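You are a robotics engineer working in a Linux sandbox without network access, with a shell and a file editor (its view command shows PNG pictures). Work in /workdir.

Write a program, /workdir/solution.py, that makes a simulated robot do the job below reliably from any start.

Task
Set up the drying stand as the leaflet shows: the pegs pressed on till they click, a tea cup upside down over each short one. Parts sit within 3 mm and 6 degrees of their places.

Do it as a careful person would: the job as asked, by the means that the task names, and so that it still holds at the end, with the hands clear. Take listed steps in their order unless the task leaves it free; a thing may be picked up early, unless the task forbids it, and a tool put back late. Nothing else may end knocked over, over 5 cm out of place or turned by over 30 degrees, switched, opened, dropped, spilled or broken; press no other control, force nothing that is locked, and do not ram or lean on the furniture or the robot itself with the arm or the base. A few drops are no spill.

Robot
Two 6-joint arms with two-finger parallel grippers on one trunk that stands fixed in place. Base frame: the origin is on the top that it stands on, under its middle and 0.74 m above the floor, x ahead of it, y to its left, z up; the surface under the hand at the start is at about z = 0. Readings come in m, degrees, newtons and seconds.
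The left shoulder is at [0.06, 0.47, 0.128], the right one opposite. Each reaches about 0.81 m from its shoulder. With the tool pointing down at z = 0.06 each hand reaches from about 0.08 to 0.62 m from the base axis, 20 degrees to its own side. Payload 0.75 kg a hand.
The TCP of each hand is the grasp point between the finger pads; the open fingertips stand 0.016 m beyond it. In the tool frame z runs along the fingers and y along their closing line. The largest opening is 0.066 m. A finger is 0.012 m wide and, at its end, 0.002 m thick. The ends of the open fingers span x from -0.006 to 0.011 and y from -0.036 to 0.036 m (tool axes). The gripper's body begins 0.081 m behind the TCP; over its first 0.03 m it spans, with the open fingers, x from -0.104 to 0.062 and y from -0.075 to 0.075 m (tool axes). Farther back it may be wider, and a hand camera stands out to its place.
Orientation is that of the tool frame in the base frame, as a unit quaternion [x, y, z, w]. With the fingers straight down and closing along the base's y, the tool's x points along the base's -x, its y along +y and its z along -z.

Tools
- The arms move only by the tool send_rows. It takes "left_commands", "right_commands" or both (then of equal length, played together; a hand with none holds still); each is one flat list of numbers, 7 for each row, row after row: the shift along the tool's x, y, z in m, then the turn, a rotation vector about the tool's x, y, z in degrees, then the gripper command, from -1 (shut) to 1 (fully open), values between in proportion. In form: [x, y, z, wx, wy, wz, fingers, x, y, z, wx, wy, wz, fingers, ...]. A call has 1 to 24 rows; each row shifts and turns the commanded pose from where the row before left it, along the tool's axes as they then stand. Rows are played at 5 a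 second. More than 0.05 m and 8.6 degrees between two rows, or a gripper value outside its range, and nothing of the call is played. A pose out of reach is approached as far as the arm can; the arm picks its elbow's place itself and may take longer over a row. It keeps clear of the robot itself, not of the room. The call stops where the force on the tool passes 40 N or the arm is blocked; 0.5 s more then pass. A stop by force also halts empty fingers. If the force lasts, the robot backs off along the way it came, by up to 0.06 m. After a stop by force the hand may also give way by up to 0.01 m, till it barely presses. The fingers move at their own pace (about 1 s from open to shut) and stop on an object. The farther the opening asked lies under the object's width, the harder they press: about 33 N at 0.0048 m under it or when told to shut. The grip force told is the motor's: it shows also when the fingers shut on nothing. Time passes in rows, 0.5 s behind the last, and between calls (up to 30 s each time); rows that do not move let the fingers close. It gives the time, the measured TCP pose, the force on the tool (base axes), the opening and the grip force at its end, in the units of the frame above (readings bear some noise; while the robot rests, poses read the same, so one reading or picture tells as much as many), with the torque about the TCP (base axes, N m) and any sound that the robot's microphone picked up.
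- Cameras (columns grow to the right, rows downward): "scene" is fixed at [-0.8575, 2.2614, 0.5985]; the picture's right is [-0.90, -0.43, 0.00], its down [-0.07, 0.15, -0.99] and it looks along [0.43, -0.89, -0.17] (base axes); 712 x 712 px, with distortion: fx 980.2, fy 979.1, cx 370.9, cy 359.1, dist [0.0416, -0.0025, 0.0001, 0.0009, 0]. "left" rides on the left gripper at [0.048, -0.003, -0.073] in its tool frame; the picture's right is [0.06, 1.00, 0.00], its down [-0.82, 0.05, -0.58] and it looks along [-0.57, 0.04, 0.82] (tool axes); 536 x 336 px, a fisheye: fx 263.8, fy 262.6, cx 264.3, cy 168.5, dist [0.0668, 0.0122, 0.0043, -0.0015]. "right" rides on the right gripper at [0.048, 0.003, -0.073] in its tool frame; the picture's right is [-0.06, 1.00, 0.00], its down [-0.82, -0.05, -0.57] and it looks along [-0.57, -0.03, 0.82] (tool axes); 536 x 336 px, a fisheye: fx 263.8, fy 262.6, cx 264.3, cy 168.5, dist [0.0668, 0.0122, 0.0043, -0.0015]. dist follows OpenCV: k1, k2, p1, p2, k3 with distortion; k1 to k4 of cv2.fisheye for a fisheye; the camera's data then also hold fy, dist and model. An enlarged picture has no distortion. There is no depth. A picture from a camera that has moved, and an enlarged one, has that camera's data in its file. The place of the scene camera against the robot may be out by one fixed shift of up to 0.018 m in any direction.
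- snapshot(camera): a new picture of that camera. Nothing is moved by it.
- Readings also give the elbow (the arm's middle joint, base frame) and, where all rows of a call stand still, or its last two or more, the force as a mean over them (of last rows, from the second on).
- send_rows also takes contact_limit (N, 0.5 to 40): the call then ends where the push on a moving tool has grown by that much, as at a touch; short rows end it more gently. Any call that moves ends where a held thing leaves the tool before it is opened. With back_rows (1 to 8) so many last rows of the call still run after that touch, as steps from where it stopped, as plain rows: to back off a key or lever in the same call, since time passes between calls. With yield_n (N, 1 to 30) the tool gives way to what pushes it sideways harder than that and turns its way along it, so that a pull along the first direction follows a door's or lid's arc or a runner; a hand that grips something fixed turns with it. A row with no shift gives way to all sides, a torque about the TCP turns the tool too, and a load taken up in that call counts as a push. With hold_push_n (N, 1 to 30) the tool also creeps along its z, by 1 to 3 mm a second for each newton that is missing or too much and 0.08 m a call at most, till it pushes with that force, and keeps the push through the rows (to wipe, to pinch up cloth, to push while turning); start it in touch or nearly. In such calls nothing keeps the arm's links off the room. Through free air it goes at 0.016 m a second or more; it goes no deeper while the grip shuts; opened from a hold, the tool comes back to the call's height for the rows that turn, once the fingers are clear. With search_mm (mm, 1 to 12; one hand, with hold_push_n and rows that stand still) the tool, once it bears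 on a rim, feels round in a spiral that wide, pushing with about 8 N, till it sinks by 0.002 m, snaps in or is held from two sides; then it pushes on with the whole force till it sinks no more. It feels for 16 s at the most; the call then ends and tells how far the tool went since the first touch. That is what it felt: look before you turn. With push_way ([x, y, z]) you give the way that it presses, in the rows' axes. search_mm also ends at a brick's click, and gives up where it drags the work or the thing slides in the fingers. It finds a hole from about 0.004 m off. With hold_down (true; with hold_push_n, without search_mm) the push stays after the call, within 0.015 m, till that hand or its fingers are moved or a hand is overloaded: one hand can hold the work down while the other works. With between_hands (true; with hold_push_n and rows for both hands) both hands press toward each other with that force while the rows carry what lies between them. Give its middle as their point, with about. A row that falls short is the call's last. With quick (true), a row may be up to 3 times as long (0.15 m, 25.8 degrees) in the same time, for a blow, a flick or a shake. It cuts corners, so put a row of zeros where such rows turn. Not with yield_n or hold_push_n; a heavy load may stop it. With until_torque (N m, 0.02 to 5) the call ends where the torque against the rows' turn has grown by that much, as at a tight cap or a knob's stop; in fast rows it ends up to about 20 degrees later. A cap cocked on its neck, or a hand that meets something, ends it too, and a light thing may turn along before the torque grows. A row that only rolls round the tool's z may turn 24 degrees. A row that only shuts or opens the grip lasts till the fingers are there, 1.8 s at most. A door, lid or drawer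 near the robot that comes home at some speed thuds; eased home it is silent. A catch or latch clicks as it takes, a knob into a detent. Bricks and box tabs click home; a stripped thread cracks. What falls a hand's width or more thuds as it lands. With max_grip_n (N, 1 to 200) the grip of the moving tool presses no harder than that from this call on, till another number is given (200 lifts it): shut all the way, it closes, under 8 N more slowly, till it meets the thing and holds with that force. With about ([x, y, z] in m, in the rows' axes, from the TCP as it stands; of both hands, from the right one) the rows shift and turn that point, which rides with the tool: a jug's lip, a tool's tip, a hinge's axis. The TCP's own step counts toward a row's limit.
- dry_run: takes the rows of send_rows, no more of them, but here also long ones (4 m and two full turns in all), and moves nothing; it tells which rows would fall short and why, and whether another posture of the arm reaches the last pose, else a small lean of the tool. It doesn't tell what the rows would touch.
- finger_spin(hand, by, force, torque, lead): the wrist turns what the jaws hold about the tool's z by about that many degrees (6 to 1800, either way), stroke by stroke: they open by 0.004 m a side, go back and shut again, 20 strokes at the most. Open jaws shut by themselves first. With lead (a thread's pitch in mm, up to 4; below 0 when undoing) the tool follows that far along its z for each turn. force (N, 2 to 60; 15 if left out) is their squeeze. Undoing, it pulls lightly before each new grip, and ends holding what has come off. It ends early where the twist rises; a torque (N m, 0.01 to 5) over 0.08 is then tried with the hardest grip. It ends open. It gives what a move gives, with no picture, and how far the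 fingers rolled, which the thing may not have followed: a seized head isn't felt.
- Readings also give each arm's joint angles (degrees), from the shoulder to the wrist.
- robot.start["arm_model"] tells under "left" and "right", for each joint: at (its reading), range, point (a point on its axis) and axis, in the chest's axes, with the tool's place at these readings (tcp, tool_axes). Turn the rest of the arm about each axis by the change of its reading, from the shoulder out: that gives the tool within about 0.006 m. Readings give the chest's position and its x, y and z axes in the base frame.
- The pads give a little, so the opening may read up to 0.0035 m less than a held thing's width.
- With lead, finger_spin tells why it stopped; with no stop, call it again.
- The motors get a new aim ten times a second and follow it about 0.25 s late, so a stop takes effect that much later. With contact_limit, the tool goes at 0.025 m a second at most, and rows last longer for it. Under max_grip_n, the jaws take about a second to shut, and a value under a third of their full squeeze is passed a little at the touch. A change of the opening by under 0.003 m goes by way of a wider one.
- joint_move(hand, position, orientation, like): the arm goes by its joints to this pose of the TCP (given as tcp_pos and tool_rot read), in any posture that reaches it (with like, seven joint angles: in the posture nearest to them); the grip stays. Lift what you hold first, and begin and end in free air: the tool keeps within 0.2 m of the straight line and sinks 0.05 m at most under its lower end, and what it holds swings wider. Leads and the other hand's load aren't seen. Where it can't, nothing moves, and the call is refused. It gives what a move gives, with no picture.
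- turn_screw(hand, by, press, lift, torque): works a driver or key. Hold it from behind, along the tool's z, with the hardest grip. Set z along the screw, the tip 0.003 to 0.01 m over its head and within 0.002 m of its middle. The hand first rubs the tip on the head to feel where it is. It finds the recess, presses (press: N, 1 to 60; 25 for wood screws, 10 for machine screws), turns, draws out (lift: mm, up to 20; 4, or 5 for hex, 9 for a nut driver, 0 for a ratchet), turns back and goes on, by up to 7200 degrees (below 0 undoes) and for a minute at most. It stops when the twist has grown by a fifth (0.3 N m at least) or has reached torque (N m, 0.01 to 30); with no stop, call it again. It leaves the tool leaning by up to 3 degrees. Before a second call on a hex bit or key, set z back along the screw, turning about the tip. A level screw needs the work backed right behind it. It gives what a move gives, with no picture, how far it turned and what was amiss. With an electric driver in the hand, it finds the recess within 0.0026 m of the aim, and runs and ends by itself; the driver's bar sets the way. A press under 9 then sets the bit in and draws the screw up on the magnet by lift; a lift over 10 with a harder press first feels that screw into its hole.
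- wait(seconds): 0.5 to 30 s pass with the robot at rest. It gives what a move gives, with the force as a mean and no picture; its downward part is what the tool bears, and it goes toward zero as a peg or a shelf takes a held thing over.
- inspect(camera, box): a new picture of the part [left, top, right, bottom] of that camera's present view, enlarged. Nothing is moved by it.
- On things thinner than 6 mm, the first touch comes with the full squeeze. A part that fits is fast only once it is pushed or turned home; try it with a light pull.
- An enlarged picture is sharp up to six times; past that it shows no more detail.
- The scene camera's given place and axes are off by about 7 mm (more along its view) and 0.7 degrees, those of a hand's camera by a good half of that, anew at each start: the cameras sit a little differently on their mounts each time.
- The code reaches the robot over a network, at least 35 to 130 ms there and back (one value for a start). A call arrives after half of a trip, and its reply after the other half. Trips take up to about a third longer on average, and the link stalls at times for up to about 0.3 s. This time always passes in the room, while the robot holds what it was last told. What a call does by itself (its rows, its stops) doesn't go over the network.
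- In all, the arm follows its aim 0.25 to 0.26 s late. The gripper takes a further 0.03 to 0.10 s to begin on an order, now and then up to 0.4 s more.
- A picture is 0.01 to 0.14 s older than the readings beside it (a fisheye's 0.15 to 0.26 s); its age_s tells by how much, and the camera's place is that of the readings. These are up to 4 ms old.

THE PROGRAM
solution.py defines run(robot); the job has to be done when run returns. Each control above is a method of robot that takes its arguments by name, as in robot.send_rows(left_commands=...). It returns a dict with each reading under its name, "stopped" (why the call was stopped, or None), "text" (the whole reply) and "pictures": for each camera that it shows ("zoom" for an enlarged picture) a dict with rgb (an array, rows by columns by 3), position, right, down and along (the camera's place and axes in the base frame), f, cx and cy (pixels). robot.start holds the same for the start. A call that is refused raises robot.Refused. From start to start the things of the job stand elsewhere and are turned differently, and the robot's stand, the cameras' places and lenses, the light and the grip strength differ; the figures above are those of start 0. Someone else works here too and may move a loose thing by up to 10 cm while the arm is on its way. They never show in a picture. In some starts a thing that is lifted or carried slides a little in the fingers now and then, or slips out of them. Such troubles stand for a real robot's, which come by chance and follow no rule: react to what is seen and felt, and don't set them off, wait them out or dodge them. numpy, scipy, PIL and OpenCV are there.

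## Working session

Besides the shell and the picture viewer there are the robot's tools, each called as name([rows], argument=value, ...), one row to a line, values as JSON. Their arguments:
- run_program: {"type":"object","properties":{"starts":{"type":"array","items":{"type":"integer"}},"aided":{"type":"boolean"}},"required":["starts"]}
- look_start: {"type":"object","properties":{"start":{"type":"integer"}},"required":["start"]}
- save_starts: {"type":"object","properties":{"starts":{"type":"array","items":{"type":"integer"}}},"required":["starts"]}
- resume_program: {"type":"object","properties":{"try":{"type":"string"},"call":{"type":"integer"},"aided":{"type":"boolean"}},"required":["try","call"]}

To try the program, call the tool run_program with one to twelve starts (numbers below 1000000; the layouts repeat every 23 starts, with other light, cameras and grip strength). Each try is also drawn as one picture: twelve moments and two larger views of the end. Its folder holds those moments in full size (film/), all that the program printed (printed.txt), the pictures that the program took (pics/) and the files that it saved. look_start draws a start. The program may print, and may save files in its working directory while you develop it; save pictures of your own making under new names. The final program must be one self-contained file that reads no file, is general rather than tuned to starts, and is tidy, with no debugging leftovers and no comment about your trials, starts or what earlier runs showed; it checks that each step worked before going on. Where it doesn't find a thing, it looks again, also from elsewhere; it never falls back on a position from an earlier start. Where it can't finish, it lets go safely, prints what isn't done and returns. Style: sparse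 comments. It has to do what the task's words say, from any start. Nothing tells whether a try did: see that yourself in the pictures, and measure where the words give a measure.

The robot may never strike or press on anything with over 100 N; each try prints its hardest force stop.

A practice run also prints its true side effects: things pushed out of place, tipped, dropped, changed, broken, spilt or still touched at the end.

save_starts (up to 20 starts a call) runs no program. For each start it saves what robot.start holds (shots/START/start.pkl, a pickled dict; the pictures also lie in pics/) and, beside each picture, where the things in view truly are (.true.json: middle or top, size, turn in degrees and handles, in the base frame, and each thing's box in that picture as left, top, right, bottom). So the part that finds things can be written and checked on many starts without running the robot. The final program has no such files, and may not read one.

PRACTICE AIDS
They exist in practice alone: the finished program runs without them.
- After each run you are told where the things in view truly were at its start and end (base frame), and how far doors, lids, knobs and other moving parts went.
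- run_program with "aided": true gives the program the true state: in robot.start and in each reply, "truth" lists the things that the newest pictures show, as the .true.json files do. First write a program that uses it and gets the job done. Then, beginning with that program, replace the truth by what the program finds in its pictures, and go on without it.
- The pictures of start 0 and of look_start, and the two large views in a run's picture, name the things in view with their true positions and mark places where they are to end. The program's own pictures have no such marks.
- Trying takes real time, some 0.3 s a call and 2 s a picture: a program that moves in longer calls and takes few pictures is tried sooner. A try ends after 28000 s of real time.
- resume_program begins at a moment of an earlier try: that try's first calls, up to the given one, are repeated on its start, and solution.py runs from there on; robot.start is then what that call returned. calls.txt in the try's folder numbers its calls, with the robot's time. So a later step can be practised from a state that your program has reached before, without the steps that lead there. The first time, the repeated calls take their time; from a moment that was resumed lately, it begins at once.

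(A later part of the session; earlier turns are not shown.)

```bash
cd /workdir; ls; wc -l src/*.py; cat src/10_geometry.py src/20_view.py
```

```text
build.py
dev
ed.py
fake.py
load.py
montage.py
pics
plot.py
runs
shots
solution.py
src
start0
t1.py
t10.py
t11.py
t12.py
t13.py
t14.py
t15.py
t16.py
t17.py
t18.py
t19.py
t2.py
t20.py
t21.py
t22.py
t23.py
t24.py
t25.py
t26.py
t27.py
t28.py
t29.py
t3.py
t30.py
t31.py
t32.py
t33.py
t34.py
t35.py
t36.py
t37.py
t38.py
t39.py
t4.py
t40.py
t41.py
t42.py
t43.py
t44.py
t45.py
t46.py
t47.py
t48.py
t49.py
t5.py
t50.py
t51.py
t52.py
t53.py
t54.py
t6.py
t7.py
t8.py
t9.py
tmp
  129 src/10_geometry.py
  230 src/20_view.py
   38 src/25_hand.py
  103 src/30_slab.py
  117 src/40_calibration.py
  116 src/45_parts.py
   35 src/46_boxes.py
   76 src/47_finding.py
   80 src/48_room.py
  201 src/50_arm.py
  127 src/55_table.py
  150 src/60_plan.py
  212 src/65_errand.py
  148 src/70_job.py
 1762 total
import copy
from collections import namedtuple
from contextlib import suppress
from functools import lru_cache
from itertools import permutations

import cv2
import numpy as np
from scipy.spatial.transform import Rotation

MM = 0.001
DEG = np.pi / 180
UP = np.array([0.0, 0.0, 1.0])
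HANDS = ("left", "right")


def rot(vector):
    return cv2.Rodrigues(np.asarray(vector, float))[0]


def rotvec(matrix):
    return Rotation.from_matrix(matrix).as_rotvec()


def rot_x(a):
    c, s = np.cos(a), np.sin(a)
    return np.array([[1, 0, 0], [0, c, -s], [0, s, c]])


def rot_y(a):
    c, s = np.cos(a), np.sin(a)
    return np.array([[c, 0, s], [0, 1, 0], [-s, 0, c]])


def rot_z(a):
    c, s = np.cos(a), np.sin(a)
    return np.array([[c, -s, 0], [s, c, 0], [0, 0, 1]])


def wrap(angle, period=2 * np.pi):
    return (angle + period / 2) % period - period / 2


def norm(v):
    return float(np.linalg.norm(v))


class Pose:
    def __init__(self, p=(0, 0, 0), R=None):
        self.p = np.array(p, float)
        self.R = np.eye(3) if R is None else R

    def __mul__(self, other):
        return Pose(self.p + self.R @ other.p, self.R @ other.R)

    def __call__(self, points):
        return np.asarray(points) @ self.R.T + self.p

    def inv(self):
        return Pose(-self.R.T @ self.p, self.R.T)

    def moved(self, x=0.0, y=0.0, z=0.0):
        return Pose(self.p + (x, y, z), self.R)

    def plus(self, d):
        return Pose(self.p + d[:3], rot(d[3:]) @ self.R)

    def minus(self, other):
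        return np.r_[self.p - other.p, rotvec(self.R @ other.R.T)]

    @property
    def yaw(self):
        return np.arctan2(self.R[1, 0], self.R[0, 0])

    @property
    def tilt(self):
        return np.arccos(np.clip(self.R[2, 2], -1, 1))


def standing(x, y, yaw=0.0, z=0.0):
    return Pose((x, y, z), rot_z(yaw))


def tool_axes(heading, lean=0.0, roll=0.0):
    """Fingers down, the camera looking toward heading, the tips leaning that way."""
    return rot_z(heading) @ rot_y(-lean) @ rot_x(roll) @ np.diag([-1.0, 1.0, -1.0])


# ---------------------------------------------------------------- kinematics

UPPER_ARM = np.array([0.05955, 0.0, 0.3])
FOREARM = 0.3
WRIST_TO_TCP = 0.1997
LINK_TO_TOOL = np.array([[0, 0, 1.0], [0, 1, 0], [-1, 0, 0]])
FULL_REACH = norm(UPPER_ARM) + FOREARM


def chain(shoulder, q):
    """The tool's pose, and a point on and the direction of each joint's axis."""
    waist = rot_z(q[0])
    upper = waist @ rot_y(q[1])
    fore = upper @ rot_y(q[2])
    elbow = shoulder + upper @ UPPER_ARM
    wrist = elbow + fore[:, 0] * FOREARM
    hand = fore @ rot_x(q[3]) @ rot_y(q[4])
    tool = Pose(wrist + hand[:, 0] * WRIST_TO_TCP, hand @ rot_x(q[5]) @ LINK_TO_TOOL)
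    points = np.array([shoulder, shoulder, elbow, wrist, wrist, wrist])
    axes = np.array([UP, upper[:, 1], upper[:, 1], fore[:, 0], hand[:, 1], hand[:, 0]])
    return tool, points, axes


def stretch(shoulder, tool):
    return norm(tool.p - tool.R[:, 2] * WRIST_TO_TCP - shoulder)


def joints_for(shoulder, tool):
    link = tool.R @ LINK_TO_TOOL.T
    w = tool.p - link[:, 0] * WRIST_TO_TCP - shoulder
    a, r = norm(UPPER_ARM), np.hypot(w[0], w[1])
    d = min(norm(w), FULL_REACH - 1e-5)
    rise = np.arctan2(w[2], r) + np.arccos(np.clip((a * a + d * d - FOREARM**2) / (2 * a * d), -1, 1))
    q0 = np.arctan2(w[1], w[0])
    q1 = np.arctan2(UPPER_ARM[2], UPPER_ARM[0]) - rise
    q2 = -np.arctan2(w[2] - a * np.sin(rise), r - a * np.cos(rise)) - q1
    m = (rot_z(q0) @ rot_y(q1 + q2)).T @ link
    return np.array([q0, q1, q2, np.arctan2(m[1, 0], -m[2, 0]),
                     np.arccos(np.clip(m[0, 0], -1, 1)), np.arctan2(m[0, 1], m[0, 2])])


# ------------------------------------------------------------------ pictures

WOOD = np.array([130.0, 110.0, 80.0])


def white_balance(pictures):
    """Channel gains that give the table top its usual colour."""
    f = np.vstack([p["rgb"][::2, ::2].reshape(-1, 3) for p in pictures]).astype("f4")
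    r, g, b = f.T
    wood = f[(r > 1.3 * b) & (r > 45) & (g < r) & (g > 1.1 * b) & (r < 1.5 * g)]
    if len(wood) < 200:
        return np.ones(3)
    return WOOD / (np.median(wood / wood[:, 1:2], 0) * np.median(wood[:, 1]))


def camera_reading(picture):
    axes = np.array([picture["right"], picture["down"], picture["along"]], float).T
    return Pose(picture["position"], Rotation.from_matrix(axes).as_matrix())


def sample(image, uv):
    uv = uv.astype("f4")
    flat = uv.ndim == 2
    out = cv2.remap(image, uv[None] if flat else uv, None, cv2.INTER_LINEAR, borderMode=cv2.BORDER_REPLICATE)
    return out[0] if flat else out


def ramp(x, zero, one):
    return np.clip((x - zero) / (one - zero), 0, 1)


class View:
    """A white-balanced picture with its lens and the camera's pose."""

    def __init__(self, picture, gain, pose):
        self.rgb = (picture["rgb"] * gain).astype("f4")
        self.size = np.array(self.rgb.shape[1::-1])
        self.focal = np.array([picture["f"], picture.get("fy", picture["f"])])
        self.centre = np.array([picture["cx"], picture["cy"]])
        self.fisheye = picture.get("model") == "fisheye"
        self.k = np.array(picture["dist"], float) if self.fisheye else None
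        self.pose = pose
        self.hidden = np.zeros(self.rgb.shape[:2], np.uint8)
        self.unmasked = None

    def _bend(self, t):
        s, k = t * t, self.k
        return 1 + s * (k[0] + s * (k[1] + s * (k[2] + s * k[3])))

    def lens(self, q):
        if self.fisheye:
            r = np.hypot(q[..., 0], q[..., 1]) + 1e-12
            t = np.minimum(np.arctan2(r, q[..., 2]), 1.6)
            return q[..., :2] * (t * self._bend(t) / r)[..., None] * self.focal + self.centre
        return q[..., :2] / np.maximum(q[..., 2:], 1e-3) * self.focal + self.centre

    def project(self, points):
        return self.lens((points - self.pose.p) @ self.pose.R)

    def rays(self, uv):
        m = (np.asarray(uv, float) - self.centre) / self.focal
        t = r = np.linalg.norm(m, axis=-1, keepdims=True) + 1e-12
        if not self.fisheye:
            return np.concatenate([m, np.ones_like(r)], -1) @ self.pose.R.T
        for _ in range(12):
            t = r / self._bend(t)
        return np.concatenate([m / r * np.sin(t), np.cos(t)], -1) @ self.pose.R.T

    def on_level(self, uv, z):
        d = self.rays(uv)
        return self.pose.p + d * ((z - self.pose.p[2]) / np.minimum(d[..., 2:], -1e-6))

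    def inside(self, uv, margin=2):
        return ((uv > margin) & (uv < self.size - 1 - margin)).all(-1)

    def visible(self, uv, margin=2):
        return self.inside(uv, margin) & (sample(self.hidden, uv) == 0)

    def paint(self, pieces, pose, grow=0, onto=None):
        """Mask of convex pieces standing at pose."""
        mask = np.zeros_like(self.hidden)
        to_camera = self.pose.inv() * pose
        for piece in pieces:
            q = to_camera(piece)
            if q[:, 2].max() < 0.01:
                continue
            ring = q[hull_of(q)[0]]
            steps = np.linspace(0, 1, 7 if len(ring) < 24 else 2)[:-1, None]
            line = ring[:, None] + (np.roll(ring, -1, 0) - ring)[:, None] * steps
            uv = np.clip(self.lens(line.reshape(-1, 3)), -20000, 20000)
            cv2.fillPoly(mask, [np.round(uv * 8).astype(np.int32)], 1, shift=3)
        if grow:
            mask = cv2.dilate(mask, np.ones((2 * grow + 1, 2 * grow + 1), np.uint8))
        return mask if onto is None else mask | onto

    def without(self, things):
        """The same picture with those things masked."""
        view = copy.copy(self)
        view.unmasked = self.unmasked or self
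        for thing in things:
            if self.inside(self.project(thing.pose.p), -150):
                view.hidden = self.paint(thing.kind.pieces + thing.kind.wires, thing.pose, 2, view.hidden)
        return view

    def colour(self, name):
        return colour_map(self.unmasked or self, name)


@lru_cache(maxsize=28)
def colour_map(view, name):
    """How much each pixel looks like that material, from 0 to 1."""
    r, g, b = cv2.split(cv2.GaussianBlur(view.rgb, (0, 0), 0.7) + 3)
    if name == "gray":
        return (r + g + b) / 3
    red, blue = np.log(r / g), np.log(b / g)
    return MATERIALS[name](cold=blue - red, green=-red - 0.6 * blue - 0.025, blue=blue, light=g)


MATERIALS = {
    "green": lambda cold, green, blue, light: (
        ramp(green, 0.05, 0.13) * ramp(green, 0.5, 0.4) * ramp(blue, -0.03, -0.09) * ramp(light, 25, 38)),
    "teal": lambda cold, green, blue, light: ramp(green, 0.2, 0.45) * ramp(blue, 0.2, 0.1) * ramp(light, 18, 28),
    "glossy teal": lambda cold, green, blue, light: ramp(green, 0.07, 0.22) * ramp(blue, 0.12, 0.04) * ramp(light, 18, 28),
    "orange": lambda cold, green, blue, light: ramp(cold, -0.75, -1.05) * ramp(light, 12, 20),
    "white": lambda cold, green, blue, light: (
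        ramp(cold, -0.3, -0.15) * ramp(green, 0.13, 0.07) * ramp(light, 40, 55)
        * np.maximum(ramp(cold, 0.14, 0.08), ramp(light, 100, 125))),
    "pale": lambda cold, green, blue, light: (
        ramp(cold, -0.42, -0.24) * ramp(green, 0.13, 0.07) * ramp(light, 30, 45)
        * np.maximum(ramp(cold, 0.16, 0.1), ramp(light, 100, 125))),
    "stone": lambda cold, green, blue, light: (
        ramp(cold, -0.12, 0.05) * ramp(green, 0.25, 0.15) * ramp(light, 24, 34) * ramp(light, 125, 105)),
    "wood": lambda cold, green, blue, light: (
        ramp(cold, -0.2, -0.32) * ramp(green, 0.13, 0.07) * ramp(cold, -1.0, -0.8) * ramp(light, 25, 35)),
    "other": lambda **pixels: 1 - MATERIALS["wood"](**pixels),
}


def hull_of(q, toward=None):
    """Indices of the outline of camera-frame points, and all of them on a plane that faces the camera."""
    z = q.mean(0) if toward is None else toward
    z = z / norm(z)
    x = np.array([z[2], 0, -z[0]]) / (np.hypot(z[0], z[2]) + 1e-9)
    y = np.array([z[1] * x[2], z[2] * x[0] - z[0] * x[2], -z[1] * x[0]])
    flat = np.stack([q @ x, q @ y], -1) / np.maximum(q @ z, 1e-3)[:, None]
    return cv2.convexHull(flat.astype("f4"), returnPoints=False)[:, 0], flat


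def outline(pieces, to_camera, count):
    """Points on the silhouette of a union of convex pieces, with their tangents."""
    toward = to_camera(np.vstack(pieces).mean(0))
    rings = []
    for piece in pieces:
        index, flat = hull_of(to_camera(piece), toward)
        a = flat[index]
        edge = np.roll(a, -1, 0) - a
        rings.append((piece[index], a, edge, np.linalg.norm(edge, axis=1) + 1e-12))
    whole = np.vstack([ring[1] for ring in rings]).astype("f4")
    step = cv2.arcLength(cv2.convexHull(whole), True) / count
    points, tangents = [], []
    for i, (corner, a, edge, length) in enumerate(rings):
        ends = np.cumsum(length)
        s = np.arange(step / 2, ends[-1], step)
        k = np.searchsorted(ends, s)
        t = (1 - (ends[k] - s) / length[k])[:, None]
        out = edge[k][:, ::-1] * (1, -1) / length[k, None]
        probe = a[k] + edge[k] * t + out * step * 0.05
        free = np.ones(len(s), bool)
        for j, (_, b, other, _) in enumerate(rings):
            if j != i:
                d = probe[:, None] - b
                free &= (other[:, 0] * d[..., 1] - other[:, 1] * d[..., 0]).min(1) < 0
        along = (np.roll(corner, -1, 0) - corner)[k]
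        points.append((corner[k] + along * t)[free])
        tangents.append((along / np.linalg.norm(along, axis=1, keepdims=True))[free])
    return np.vstack(points), np.vstack(tangents)


def edge_frames(view, to_camera, points, tangents):
    """Pixels of edge points, with the edge's direction and its outward normal there."""
    uv = view.lens(to_camera(points))
    t = view.lens(to_camera(points + tangents * 1e-4)) - uv
    t /= np.linalg.norm(t, axis=1, keepdims=True) + 1e-12
    return uv, t, t[:, ::-1] * (1, -1)


def profiles(image, uv, t, n, offsets):
    line = uv[:, None] + n[:, None] * offsets[..., None]
    return sum(sample(image, line + t[:, None] * k) for k in (-1, 0, 1)) / 3


def best_peak(score, offsets):
    i = np.clip(score.argmax(1), 1, score.shape[1] - 2)
    rows = np.arange(len(score))
    a, b, c = score[rows, i - 1], score[rows, i], score[rows, i + 1]
    fine = np.clip(0.5 * (a - c) / np.minimum(a - 2 * b + c, -1e-6), -1, 1)
    return offsets[i] + fine * (offsets[1] - offsets[0]), np.where((b >= a) & (b >= c), b, 0)


def rim_marks(view, to_camera, points, normals, reach):
    """Where thin white rims show in a picture: model points, pixels and normals."""
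    offsets = np.arange(-reach, reach + 0.01, 0.5)[None]
    gray = view.colour("gray")
    uv, t, n = edge_frames(view, to_camera, points, np.cross(UP, normals))
    width = np.abs(((view.lens(to_camera(points + normals * 0.003)) - uv) * n).sum(1))
    width = np.maximum(width, 2.5)[:, None]
    top = sum(profiles(gray, uv, t, n, offsets + width * k) for k in (-0.2, 0, 0.2)) / 3
    a, b = (profiles(gray, uv, t, n, offsets + width * k) for k in (-0.9, 0.9))
    shift, height = best_peak(top - (a + b) / 2, offsets[0])
    at = uv + n * shift[:, None]
    sides = np.maximum(sample(gray, at + n * width), sample(gray, at - n * width))
    good = (height > 14) & (sample(gray, at) > sides + 8) & view.visible(at, 4) & (sample(view.colour("white"), at) > 0.5)
    return points[good], at[good], n[good]


def solve_pose(residuals, pose, prior, prior_info, rounds=4):
    """Robust Gauss-Newton on a pose; residuals come in standard deviations."""
    for _ in range(rounds):
        r = residuals(pose)
        jac = np.array([residuals(pose.plus(d)) - r for d in np.eye(6) * 1e-6]).T / 1e-6
        w = 1 / (1 + (r / 1.5) ** 2)
        info = jac.T @ (jac * w[:, None])
        pose = pose.plus(-np.linalg.solve(info + prior_info, jac.T @ (w * r) + prior_info @ pose.minus(prior)))
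    return pose, info, residuals(pose)


def spread(*sigmas):
    return np.diag(1 / np.square(np.array(sigmas, float)))
```

```bash
cd /workdir; cat src/45_parts.py src/47_finding.py
```

```text
# ------------------------------------------------------------------ the parts

def turned(*profile):
    """A convex body of revolution from (radius, height) pairs in mm."""
    a = np.linspace(0, 2 * np.pi, 48, endpoint=False)
    return np.vstack([np.c_[r * np.cos(a), r * np.sin(a), np.full(len(a), z)] for r, z in profile]) * MM


def block(a, b, low, high, corner, bevel):
    """A box with rounded upright corners and bevelled edges, from half sizes and heights in mm."""
    angle = np.linspace(0, np.pi / 2, 5)
    rings = [(low, bevel), (low + 0.3 * bevel, 0.3 * bevel), (low + bevel, 0),
             (high - bevel, 0), (high - 0.3 * bevel, 0.3 * bevel), (high, bevel)]
    return np.array([(sx * (a - corner + (corner - less) * np.cos(t)), sy * (b - corner + (corner - less) * np.sin(t)), z)
                     for z, less in rings for sx in (1, -1) for sy in (1, -1) for t in angle]) * MM


def plate(thickness, *profile):
    """An upright plate from (half width, height) pairs in mm."""
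    return np.array([(sx * a, sy * thickness / 2, z) for a, z in profile for sx in (1, -1) for sy in (1, -1)]) * MM


def rod(a, b, radius):
    return np.vstack([np.add(end, radius * np.vstack([np.eye(3), -np.eye(3)])) for end in (a, b)]) * MM


class Kind:
    """A sort of thing: its colour, the convex pieces that show it, and upright boxes (mm) that hold it."""

    def __init__(self, name, material, pieces, boxes, core, period=0.0, foot=0.0, count=1):
        self.name, self.material, self.pieces = name, material, pieces
        self.seated, self.wires = pieces, []
        self.boxes = np.array(boxes) * MM
        self.core = UP * core * MM
        self.period, self.foot, self.count = period, foot, count
        self.height = self.boxes[:, 3].max()
        ring = np.array([(np.cos(t), np.sin(t)) for t in np.arange(12) * 30 * DEG]).round(6)
        lows = [0, *self.boxes[:-1, 3]]
        self.points = np.array([(*(np.sign(d) * (a - corner, b - corner) + d * corner), z)
                                for (a, b, corner, top), low in zip(self.boxes, lows)
                                for z in np.linspace(low, top, 2 + int((top - low) / 0.025)) for d in ring])


def peg_kind(name, material, height, rim, count):
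    pieces = [turned((19.7, rim), (19.7, 2.7), (11, 11)), turned((10, 11), (7, 17)), turned((7, 11), (7, height - 5), (4, height))]
    return Kind(name, material, pieces, [(19.5, 19.5, 19.5, 5), (15, 15, 15, 13), (8, 8, 8, height)], 6, count=count)


PEG = peg_kind("short peg", "white", 48, 1.0, 4)
TALL_PEG = peg_kind("tall peg", "orange", 110, 0, 1)
CUP = Kind("cup", "green", [turned((27, 0), (26, 20), (24.5, 36), (22.3, 51.5), (18, 60))],
           [(27, 27, 27, 36), (24.5, 24.5, 24.5, 60)], 30, count=4)
HOOP = Kind("hoop", "teal", [block(32, 8, 0, 12, 2, 1)], [(32, 8, 2, 12), (25.5, 2.5, 2.5, 75)], 7, np.pi, count=4)
HOLDER = Kind("spoon holder", "pale", [block(35, 28, 0, 70, 6, 1.8)], [(35, 28, 6, 70)], 35, np.pi)
DIVIDER = Kind("divider", "glossy teal",
               [plate(3, (20.3, 0), (24.3, 4), (24.3, 66)), plate(3, (18, 60), (18, 83), (16.5, 86.5), (13, 88))],
               [(24.3, 1.5, 1.5, 66), (18, 1.5, 1.5, 88)], 45, np.pi, foot=0.006)
WIRE = [(-23, 0, 12), (-23, 0, 58), (-15, 0, 70), (0, 0, 73), (15, 0, 70), (23, 0, 58), (23, 0, 12)]
HOOP.wires = [rod(a, b, 3) for a, b in zip(WIRE, WIRE[1:])]
HOOP.seated = [block(32, 8, 9, 12, 2, 1)]
HOLDER.seated = [block(35, 28, 12, 70, 6, 1.8)]
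DIVIDER.seated = [plate(3, (18, 68), (18, 83), (16.5, 86.5), (13, 88))]
KINDS = (CUP, TALL_PEG, HOOP, DIVIDER, HOLDER, PEG)


class Thing:
    def __init__(self, kind, pose):
        self.kind, self.pose = kind, pose
        self.place = None


def part_marks(view, pieces, material, pose, reach):
    """Where a part's outline shows in a picture: model points, pixels, normals, and how many were in sight."""
    to_camera = view.pose.inv() * pose
    points, tangents = outline(pieces, to_camera, 140)
    uv, t, n = edge_frames(view, to_camera, points, tangents)
    seen = view.visible(uv, 3)
    if seen.sum() < 4:
        return np.zeros((0, 3)), np.zeros((0, 2)), np.zeros((0, 2)), 0
    points, uv, t, n = points[seen], uv[seen], t[seen], n[seen]
    scale = view.focal[0] / norm(to_camera(points.mean(0)))
    reach = max(1.5, reach * scale)
    offsets = np.arange(-reach - 0.5, reach + 0.6, 0.5)[None]
    likeness = view.colour(material)
    step = np.linalg.norm(profiles(view.rgb, uv, t, n, offsets + 0.8) - profiles(view.rgb, uv, t, n, offsets - 0.8), axis=2)
    inner, outer = (profiles(likeness, uv, t, n, offsets + k)
                    for k in (-max(2, 1.2 * MM * scale), max(2.5, 0.8 * MM * scale)))
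    gate = ramp(inner - outer, 0.1, 0.6)
    shift, height = best_peak(step * gate * (1 - 0.3 * (offsets / reach) ** 2), offsets[0])
    at = uv + n * shift[:, None]
    good = (height > 5) & view.visible(at, 3)
    return points[good], at[good], n[good], len(points)


def fit_part(views, pieces, material, prior, prior_info, reaches=(4 * MM, 2 * MM, MM)):
    """A part's pose from its outlines, their information on it, and per view the marks that fit and those in sight."""
    pose, info, tally = prior, np.zeros((6, 6)), np.zeros((len(views), 2))
    for reach in reaches:
        marks = [part_marks(view, pieces, material, pose, reach) for view in views]
        if sum(len(m[0]) for m in marks) < 8:
            return prior, np.zeros((6, 6)), np.array([(0, m[3]) for m in marks]).reshape(-1, 2)
        sigmas = [max(0.5, max(reach / 4, 0.3 * MM) * view.focal[0] / norm(view.pose.p - pose.p)) for view in views]

        def misfit(p):
            return np.concatenate([((view.project(p(points)) - at) * n).sum(1) / sigma
                                   for view, (points, at, n, _), sigma in zip(views, marks, sigmas)])
        pose, info, r = solve_pose(misfit, pose, prior, prior_info, 3)
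        each = np.split(np.abs(r) < 2, np.cumsum([len(m[0]) for m in marks])[:-1])
        tally = np.array([(e.sum(), m[3]) for e, m in zip(each, marks)])
    return pose, info, tally


ON_TABLE = spread(0.02, 0.02, 0.03 * MM, 0.02 * DEG, 0.02 * DEG, 0.5)
ASKEW = spread(0.02, 0.02, 3 * MM, 5 * DEG, 5 * DEG, 0.5)


# ------------------------------------------------------------- finding things

CELL = 0.004
TABLE = np.array([(-0.068, -0.8), (0.8, 0.6)])
CELLS = lattice(*(np.arange(a, b, CELL) for a, b in TABLE.T))
FLOOR = np.c_[CELLS, np.zeros(len(CELLS))]
CELLS_SHAPE = tuple(len(np.unique(c)) for c in CELLS.T)


def likeness_map(views, material, z):
    """For each cell of the table, the share of the pictures that show that material at height z; and their number."""
    points = np.c_[CELLS, np.full(len(CELLS), z)].astype("f4")
    total, weight = np.zeros((2, *CELLS_SHAPE), "f4")
    for view in views:
        ray = (points - view.pose.p.astype("f4")).reshape(*CELLS_SHAPE, 3)
        uv = view.lens(ray @ view.pose.R.astype("f4"))
        w = view.visible(uv) * ramp(np.hypot(ray[..., 0], ray[..., 1]), 0.55, 0.3)
        total += sample(view.colour(material), uv) * w
        weight += w
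    return total / (weight + 0.1), weight


def views_of(views, point, most=7):
    sees = [v for v in views if norm(v.pose.p - point) < 0.55 and v.visible(v.project(point[None]), 5)[0]]
    return sorted(sees, key=lambda v: norm(v.pose.p - point))[:most]


def match(views, kind, rest, place, span=0.015):
    """The pose near place whose outlines best part the thing's colour from the rest, and that contrast."""
    period = kind.period if rest.tilt < 0.1 else 2 * np.pi
    steps = np.arange(-span, span + 1e-6, 0.003)
    shifts = lattice(steps, steps, [0])
    maps = [(cv2.dilate(v.colour(kind.material), np.ones((3, 3))), v.colour(kind.material)) for v in views]
    best = (0.0, standing(*place) * rest)
    for yaw in np.arange(0, period or 1e-6, 12 * DEG):
        pose = standing(*place, yaw) * rest
        total, count = np.zeros((2, len(shifts)))
        for view, (grown, plain) in zip(views, maps):
            to_camera = view.pose.inv() * pose
            points, tangents = outline(kind.pieces, to_camera, 40)
            n = edge_frames(view, to_camera, points, tangents)[2] * view.focal[0] * 0.003 / norm(to_camera.p)
            uv = view.project(pose(points) + shifts[:, None])
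            seen = view.visible(uv + n)
            total += ((sample(grown, uv - 0.6 * n) - sample(plain, uv + 1.2 * n)) * seen).sum(1)
            count += seen.sum(1)
        score = total / (count + 15)
        if score.max() > best[0]:
            best = (score.max(), pose.moved(*shifts[score.argmax()]))
    return best


def find(views, kind, rest, freedom, allowed, count):
    """The poses of up to count things of a kind that rest about as rest says, among the allowed cells."""
    corners = rest(np.vstack(kind.pieces))
    z = rest(kind.core)[2]
    likely = likeness_map(views, kind.material, z)[0] ** 2 * allowed.reshape(CELLS_SHAPE)
    size = np.clip(np.ptp(corners[:, :2], axis=0).max() / 6 / CELL, 1.5, 3)
    found, open_cells = [], allowed.copy()
    for _ in range(count + 7):
        peaks = cv2.GaussianBlur(likely, (0, 0), size).ravel() * open_cells
        if len(found) == count or peaks.max() < 0.04:
            break
        place = CELLS[peaks.argmax()]
        near = views_of(views, np.r_[place, z])
        contrast, pose = match(near, kind, rest, place)
        if contrast > 0.2 and norm(pose.p[:2] - rest.p[:2] - place) > 0.013:
            contrast, pose = match(near, kind, rest, pose.p[:2] - rest.p[:2])
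        pose, _, tally = fit_part(near, kind.pieces, kind.material, pose, freedom)
        quality = (contrast + tally[:, 0].sum() / (tally[:, 1].sum() + 40)) / 2
        open_cells &= np.linalg.norm(CELLS - place, axis=1) > 0.015
        if quality > 0.5 and all(norm(pose.p - other.p) > 0.015 for other in found):
            found.append(pose)
            likely[(clearance(boxes_of(kind, pose), FLOOR) < 0.012).reshape(CELLS_SHAPE)] = 0
    return found
```

```bash
cd /workdir; cat src/55_table.py src/60_plan.py
```

```text
# ------------------------------------------------------ what is on the table

ANYTHING = np.array([(0.4, 0, 0, 1, 1, 0, 0.125, 0)])
SEATED = spread(0.003, 0.003, 0.1 * MM, 0.1 * DEG, 0.1 * DEG, 0.1)


def places_for(kind):
    """Where the parts of a kind go in the slab's frame, in an order that keeps the hand clear of those before."""
    spots = {PEG: STUDS, CUP: STUDS, HOOP: HOOP_FRAMES[::-1], TALL_PEG: [TALL_STUD]}.get(kind, [HOLDER_FRAME])
    if kind is DIVIDER:
        return [standing(*HOLDER_FRAME, 90 * DEG, SLAB_TOP + 0.003)]
    return [standing(*spot, z=SLAB_TOP) for spot in spots]


class Table:
    def __init__(self):
        self.slab = self.room = None
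        self.things, self.foreign, self.stand = [], [], []

    def obstacles(self, but=None):
        if self.room is None:
            return ROBOT_BOXES
        return np.vstack([self.room, slab_boxes(self.slab), *self.foreign, *self.stand,
                          *(boxes_of(t.kind, t.pose) for t in self.things if t is not but)])

    def loose(self, kind):
        return [t for t in self.things if t.kind is kind and t.place is None]

    def missing(self, kind):
        return kind.count - sum(t.kind is kind for t in self.things)

    def filled(self, kind):
        return {t.place: t for t in self.things if t.kind is kind and t.place is not None}

    def vacant(self, kind):
        """The places that are ready for a part of this kind."""
        ready = self.filled({CUP: PEG, DIVIDER: HOLDER}[kind]) if kind in (CUP, DIVIDER) else range(kind.count)
        return sorted(set(ready) - set(self.filled(kind)))

    def seat(self, kind, place):
        if kind is DIVIDER and self.filled(HOLDER):
            return self.filled(HOLDER)[0].pose * standing(0, 0, 90 * DEG, 0.003)
        return self.slab * places_for(kind)[place]

    def facing(self, view, thing):
        """The picture without the things that may hide this one."""
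        far = norm(thing.pose.p[:2] - view.pose.p[:2])
        return view.without([t for t in self.things if norm(t.pose.p[:2] - view.pose.p[:2]) < far - 0.005])

    def refit(self, views, thing):
        """A thing's pose in these pictures, the share of its outline that fits, and how much of that is in sight."""
        kind, views = thing.kind, [self.facing(view, thing) for view in views]
        if thing.place is None:
            pose, _, tally = fit_part(views, kind.pieces, kind.material, thing.pose, ON_TABLE)
        else:
            pose, _, tally = fit_part(views, kind.seated, kind.material, thing.pose, SEATED, (3 * MM, 2 * MM, MM))
        fitting, in_sight = tally.sum(0)
        return pose, fitting / max(in_sight, 1), in_sight

    def gone(self, view, thing):
        _, share, in_sight = self.refit([view], thing)
        return in_sight > 70 and share < 0.2

    def sight_slab(self, view, spot):
        """What the picture's frames tell of the arm's error at a spot, and whether they are in place (None: can't tell)."""
        view, camera = view.without(self.things), self.slab.inv() * view.pose
        in_sight = (view.visible(view.project(self.slab(RIMS)), 4) & (np.linalg.norm(RIMS - camera.p, axis=1) < 0.35)).sum()
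        tracked, _, marks = track_slab(view, camera, spread(1.5 * MM, 1.5 * MM, 0.3 * MM, 0.1 * DEG, 0.1 * DEG, 0.3 * DEG))
        error = ((view.pose * tracked.inv() * self.slab.inv())(spot) - spot) * (1, 1, 0) * (marks >= 30)
        return error, None if in_sight < 30 else bool(marks > 0.3 * in_sight and norm(error) < 3 * MM)

    def locate_slab(self, views, kinematics):
        if self.slab is not None:
            votes = [self.sight_slab(view, self.slab.p)[1] for view in views]
            if votes.count(True) >= votes.count(False):
                return
        before = {hand: k.errors for hand, k in kinematics.items()}
        slab, agreeing = calibrate(views, kinematics)
        if min(agreeing.values()) < 3:
            for hand, errors in before.items():
                kinematics[hand].set(errors)
            raise Trouble("the slab was not seen well enough")
        for thing in self.things:
            if thing.place is not None:
                thing.pose = slab * self.slab.inv() * thing.pose
        self.slab = slab

    def confirm(self, views, thing):
        """Brings a thing's pose up to date; False where it isn't there any more."""
        if thing.kind in (PEG, TALL_PEG) and thing.place is not None:
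            return True
        pose, share, in_sight = self.refit(views_of(views, thing.pose(thing.kind.core)), thing)
        if in_sight < 60:
            return True
        if share < (0.4 if thing.place is None else 0.2):
            return False
        thing.pose = pose
        if thing.kind is CUP and thing.place is not None and norm(pose.p - self.seat(CUP, thing.place).p) > 2.3 * MM:
            thing.place = None
        return True

    def search(self, views):
        """Finds the parts that aren't accounted for: on the table, or else fallen onto the slab."""
        slab = slab_boxes(self.slab)[0]
        for kind in filter(self.missing, KINDS):
            taken = [*self.room, slab, *(box for t in self.things for box in boxes_of(t.kind, t.pose))]
            allowed = ~within(taken, 0.005) & (CELLS[:, 1] < 0.46)
            for pose in find(views, kind, Pose(UP * kind.foot), ON_TABLE, allowed, self.missing(kind)):
                self.things.append(Thing(kind, standing(*pose.p[:2], pose.yaw, kind.foot)))
                if kind is DIVIDER:
                    self.stand = [stand_box(pose)]
        for kind in filter(self.missing, KINDS):
            taken = [*self.room, *(box for t in self.things if t.kind is not PEG or kind is not CUP for box in boxes_of(t.kind, t.pose))]
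            allowed = within([slab], 0.005) & ~within(taken, 0.005)
            poses = find(views, kind, Pose(UP * (SLAB_TOP + 0.004)), ASKEW, allowed, self.missing(kind))
            self.things += [Thing(kind, pose) for pose in poses]

    def update(self, views, kinematics):
        self.locate_slab(views, kinematics)
        if self.room is None:
            self.room = find_room(views, self.slab)
        self.things = [t for t in self.things if self.confirm(views, t)]
        self.search(views)
        self.foreign = []
        self.foreign = find_foreign([view.without(self.things) for view in views], self.obstacles())


# ------------------------------------------------------------------- planning

# A grip: its height on the part, the hand's heading against the part's length, the width held, and a handicap.
Grip = namedtuple("Grip", "height turn width handicap")
GRIPS = {
    PEG: [Grip(0.032, 0, 0.018, 0)],
    TALL_PEG: [Grip(0.06, 0, 0.017, 0)],
    CUP: [Grip(0.027, 0, 0.049, 0), Grip(0.038, 0, 0.047, 2)],
    HOOP: [Grip(0.045, 90 * DEG, 0.051, 0), Grip(0.069, 0, 0.005, 2)],
    HOLDER: [Grip(0.055, 0, 0.056, 0)],
    DIVIDER: [Grip(0.075, 0, 0.003, 0), Grip(0.08, 90 * DEG, 0.036, 0)],
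}
LEANS = np.array([-28, -15, 0, 12, 24, 35, 45, 55]) * DEG
PINCH = np.array([3, 0, 8]) * MM
STAND_OFF = 0.065
HOVER = 0.035
AWKWARD, NO_WAY = 7.0, 100.0
Move = namedtuple("Move", "cost arm grip lean source target")


def gap_for(grip):
    return min(grip.width + 0.022, FULL_OPENING)


def grasp_pose(part, grip, lean):
    axes = part.R @ tool_axes(grip.turn, lean)
    return Pose(part(UP * grip.height) - axes @ PINCH, axes)


def backed_off(tool, distance=STAND_OFF):
    return tool.moved(*(tool.R[:, 2] * -distance))


def room_for(arm, tools, gap, boxes, load=()):
    """The least distance of the fingers, the gripper, the arm's links and a load from the boxes and the table."""
    hand = np.vstack([finger_points(gap), BODY_POINTS, *load])
    thick = np.r_[np.where(hand[:, 2] < -0.06, 0.004, 0), np.full(6, 0.04)]
    least = np.inf
    for tool in tools:
        elbow, wrist = chain(arm.shoulder, arm.kinematics.joints(tool) + arm.kinematics.zeros)[1][2:4]
        points = np.vstack([tool(hand), np.linspace(wrist, elbow, 6)])
        near = boxes[clearance(boxes, tool.p[None] * (1, 1, 0), each=True)[:, 0] < 0.45]
        near = near[near[:, 6] + near[:, 7] * near[:, 3] > points[:, 2].min() - 0.04]
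        free = np.minimum(clearance(near, points), points[:, 2] + 0.002) if len(near) else points[:, 2]
        least = min(least, (free - thick).min())
    return least


def frames_in_sight(arm, tool, slab):
    """Roughly the share of the slab's frames that the hand's camera sees past the fingers."""
    q = (tool * arm.kinematics.mount).inv()(slab(RIMS))
    across, down = np.arctan2(q[:, :2], q[:, 2:]).T / DEG
    return np.mean((np.abs(across) < np.where(down < -8, 52, 10)) & (np.abs(down) < 33))


def turns_of(kind, pose):
    """The poses in which the part looks the same."""
    if pose.tilt > 45 * DEG and not kind.period:
        level = np.arctan2(-pose.R[2, 1], -pose.R[2, 0])
        return [pose * standing(0, 0, level + a) for a in (0, np.pi)]
    return [pose * standing(0, 0, a) for a in np.arange(0, 2 * np.pi - 1e-6, kind.period or 15 * DEG)]


def stance(arm, kind, pose, grip, lean, boxes, slab=None):
    """The cost of taking a part there with that grip, or of setting it on the slab, and the part's pose that goes with it."""
    rated = []
    for part in turns_of(kind, pose):
        tool = grasp_pose(part, grip, lean)
        above = [tool.moved(z=HOVER), backed_off(tool)]
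        slack = min(arm.slack(t) for t in (tool, *above))
        if slack > 0 and tool.R[2, 2] < -0.4:
            cost = 2 * (1 - min(slack, 0.03) / 0.03) ** 2 + (arm.kinematics.joints(tool)[3] / (50 * DEG)) ** 2
            if slab is not None:
                cost += 1.5 * (1 - min(frames_in_sight(arm, above[0], slab), 0.4) / 0.4) ** 2
            rated.append((cost, part, [tool, backed_off(tool, STAND_OFF / 2), above[1]]))
    best = (NO_WAY, pose)
    for cost, part, tools in sorted(rated, key=lambda r: r[0]):
        if cost >= best[0]:
            break
        room = room_for(arm, tools[:1], gap_for(grip), boxes)
        if room > 0.003 and lean:
            room = min(room, room_for(arm, tools[1:], gap_for(grip), boxes))
        cost += 6 * (1 - min(room, 0.016) / 0.016) ** 2
        if room > 0.003 and cost < best[0]:
            best = (cost, part)
    return best


def stances(arms, kind, pose, boxes, slab=None):
    return {(arm, grip, lean): stance(arm, kind, pose, grip, lean, boxes, slab)
            for arm in arms for grip in GRIPS[kind] for lean in LEANS}


def best_move(sources, targets):
    """The cheapest way to carry a part, given the stances at both ends."""
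    return min((Move(source[0] + targets[key][0] + key[1].handicap + (key[2] / (32 * DEG)) ** 2, *key, source[1], targets[key][1])
                for key, source in sources.items()), key=lambda move: move.cost)


def free_spots(boxes, count=6):
    """Spots on the table, within easy reach, with room all round."""
    spots = lattice(np.arange(0.16, 0.5, 0.02), np.arange(-0.5, 0.3, 0.02), [0.005])
    room, found = np.minimum(clearance(boxes, spots), 0.1) - 0.05 * np.linalg.norm(spots - (0.25, -0.05, 0), axis=1), []
    while len(found) < count and room.max() > 0.035:
        found.append(spots[room.argmax(), :2])
        room[np.linalg.norm(spots[:, :2] - found[-1], axis=1) < 0.1] = 0
    return found


def best_relay(arms, thing, sources, targets, boxes):
    """The cheapest move to a free spot on the table, counting the way on from there."""
    best = Move(NO_WAY, *[None] * 5)
    for spot in free_spots(boxes):
        for yaw in np.arange(0, thing.kind.period or 1e-6, 45 * DEG):
            there = stances(arms, thing.kind, standing(*spot, yaw), boxes)
            move = best_move(sources, there)
            cost = move.cost + (best_move(there, targets).cost if targets else 0)
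            if cost < best.cost:
                best = move._replace(cost=cost)
    return best


def plan(arms, table, kind):
    """The next part of a kind to take, how, and its place; no place where it is only to be set down elsewhere."""
    loose, places = table.loose(kind), table.vacant(kind)
    count = min(len(loose), len(places))
    sources = [stances(arms, kind, t.pose, table.obstacles(t)) for t in loose]
    on_slab = next((t for t in loose if t.pose.p[2] > SLAB_TOP / 2), None)
    boxes = table.obstacles(loose[0] if len(loose) == 1 else on_slab)
    targets = [stances(arms, kind, table.seat(kind, place), boxes, table.slab) for place in places[:count]]
    moves = [[best_move(s, t) for t in targets] for s in sources]
    first = min(permutations(range(len(loose)), count),
                key=lambda order: sum(moves[i][j].cost * (1 if j else 1.5) for j, i in enumerate(order)))[0]
    if on_slab:
        first = loose.index(on_slab)
    thing, move = loose[first], moves[first][0]
    if move.cost > AWKWARD and kind is not DIVIDER:
        relay = best_relay(arms, thing, sources[first], targets[0], table.obstacles(thing))
        if relay.cost + AWKWARD / 2 < min(move.cost, NO_WAY):
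            return thing, relay, None
    if move.cost < NO_WAY:
        return thing, move, places[0]
    others = [t for t in table.things if t.place is None and t is not thing and t.kind is not DIVIDER]
    for other in sorted(others, key=lambda t: norm(t.pose.p - thing.pose.p))[:2]:
        relay = best_relay(arms, other, stances(arms, other.kind, other.pose, table.obstacles(other)), None, table.obstacles())
        if relay.cost < NO_WAY and norm(other.pose.p - thing.pose.p) < 0.15:
            return other, relay, None
    raise Trouble("there is no way to take the " + kind.name)
```

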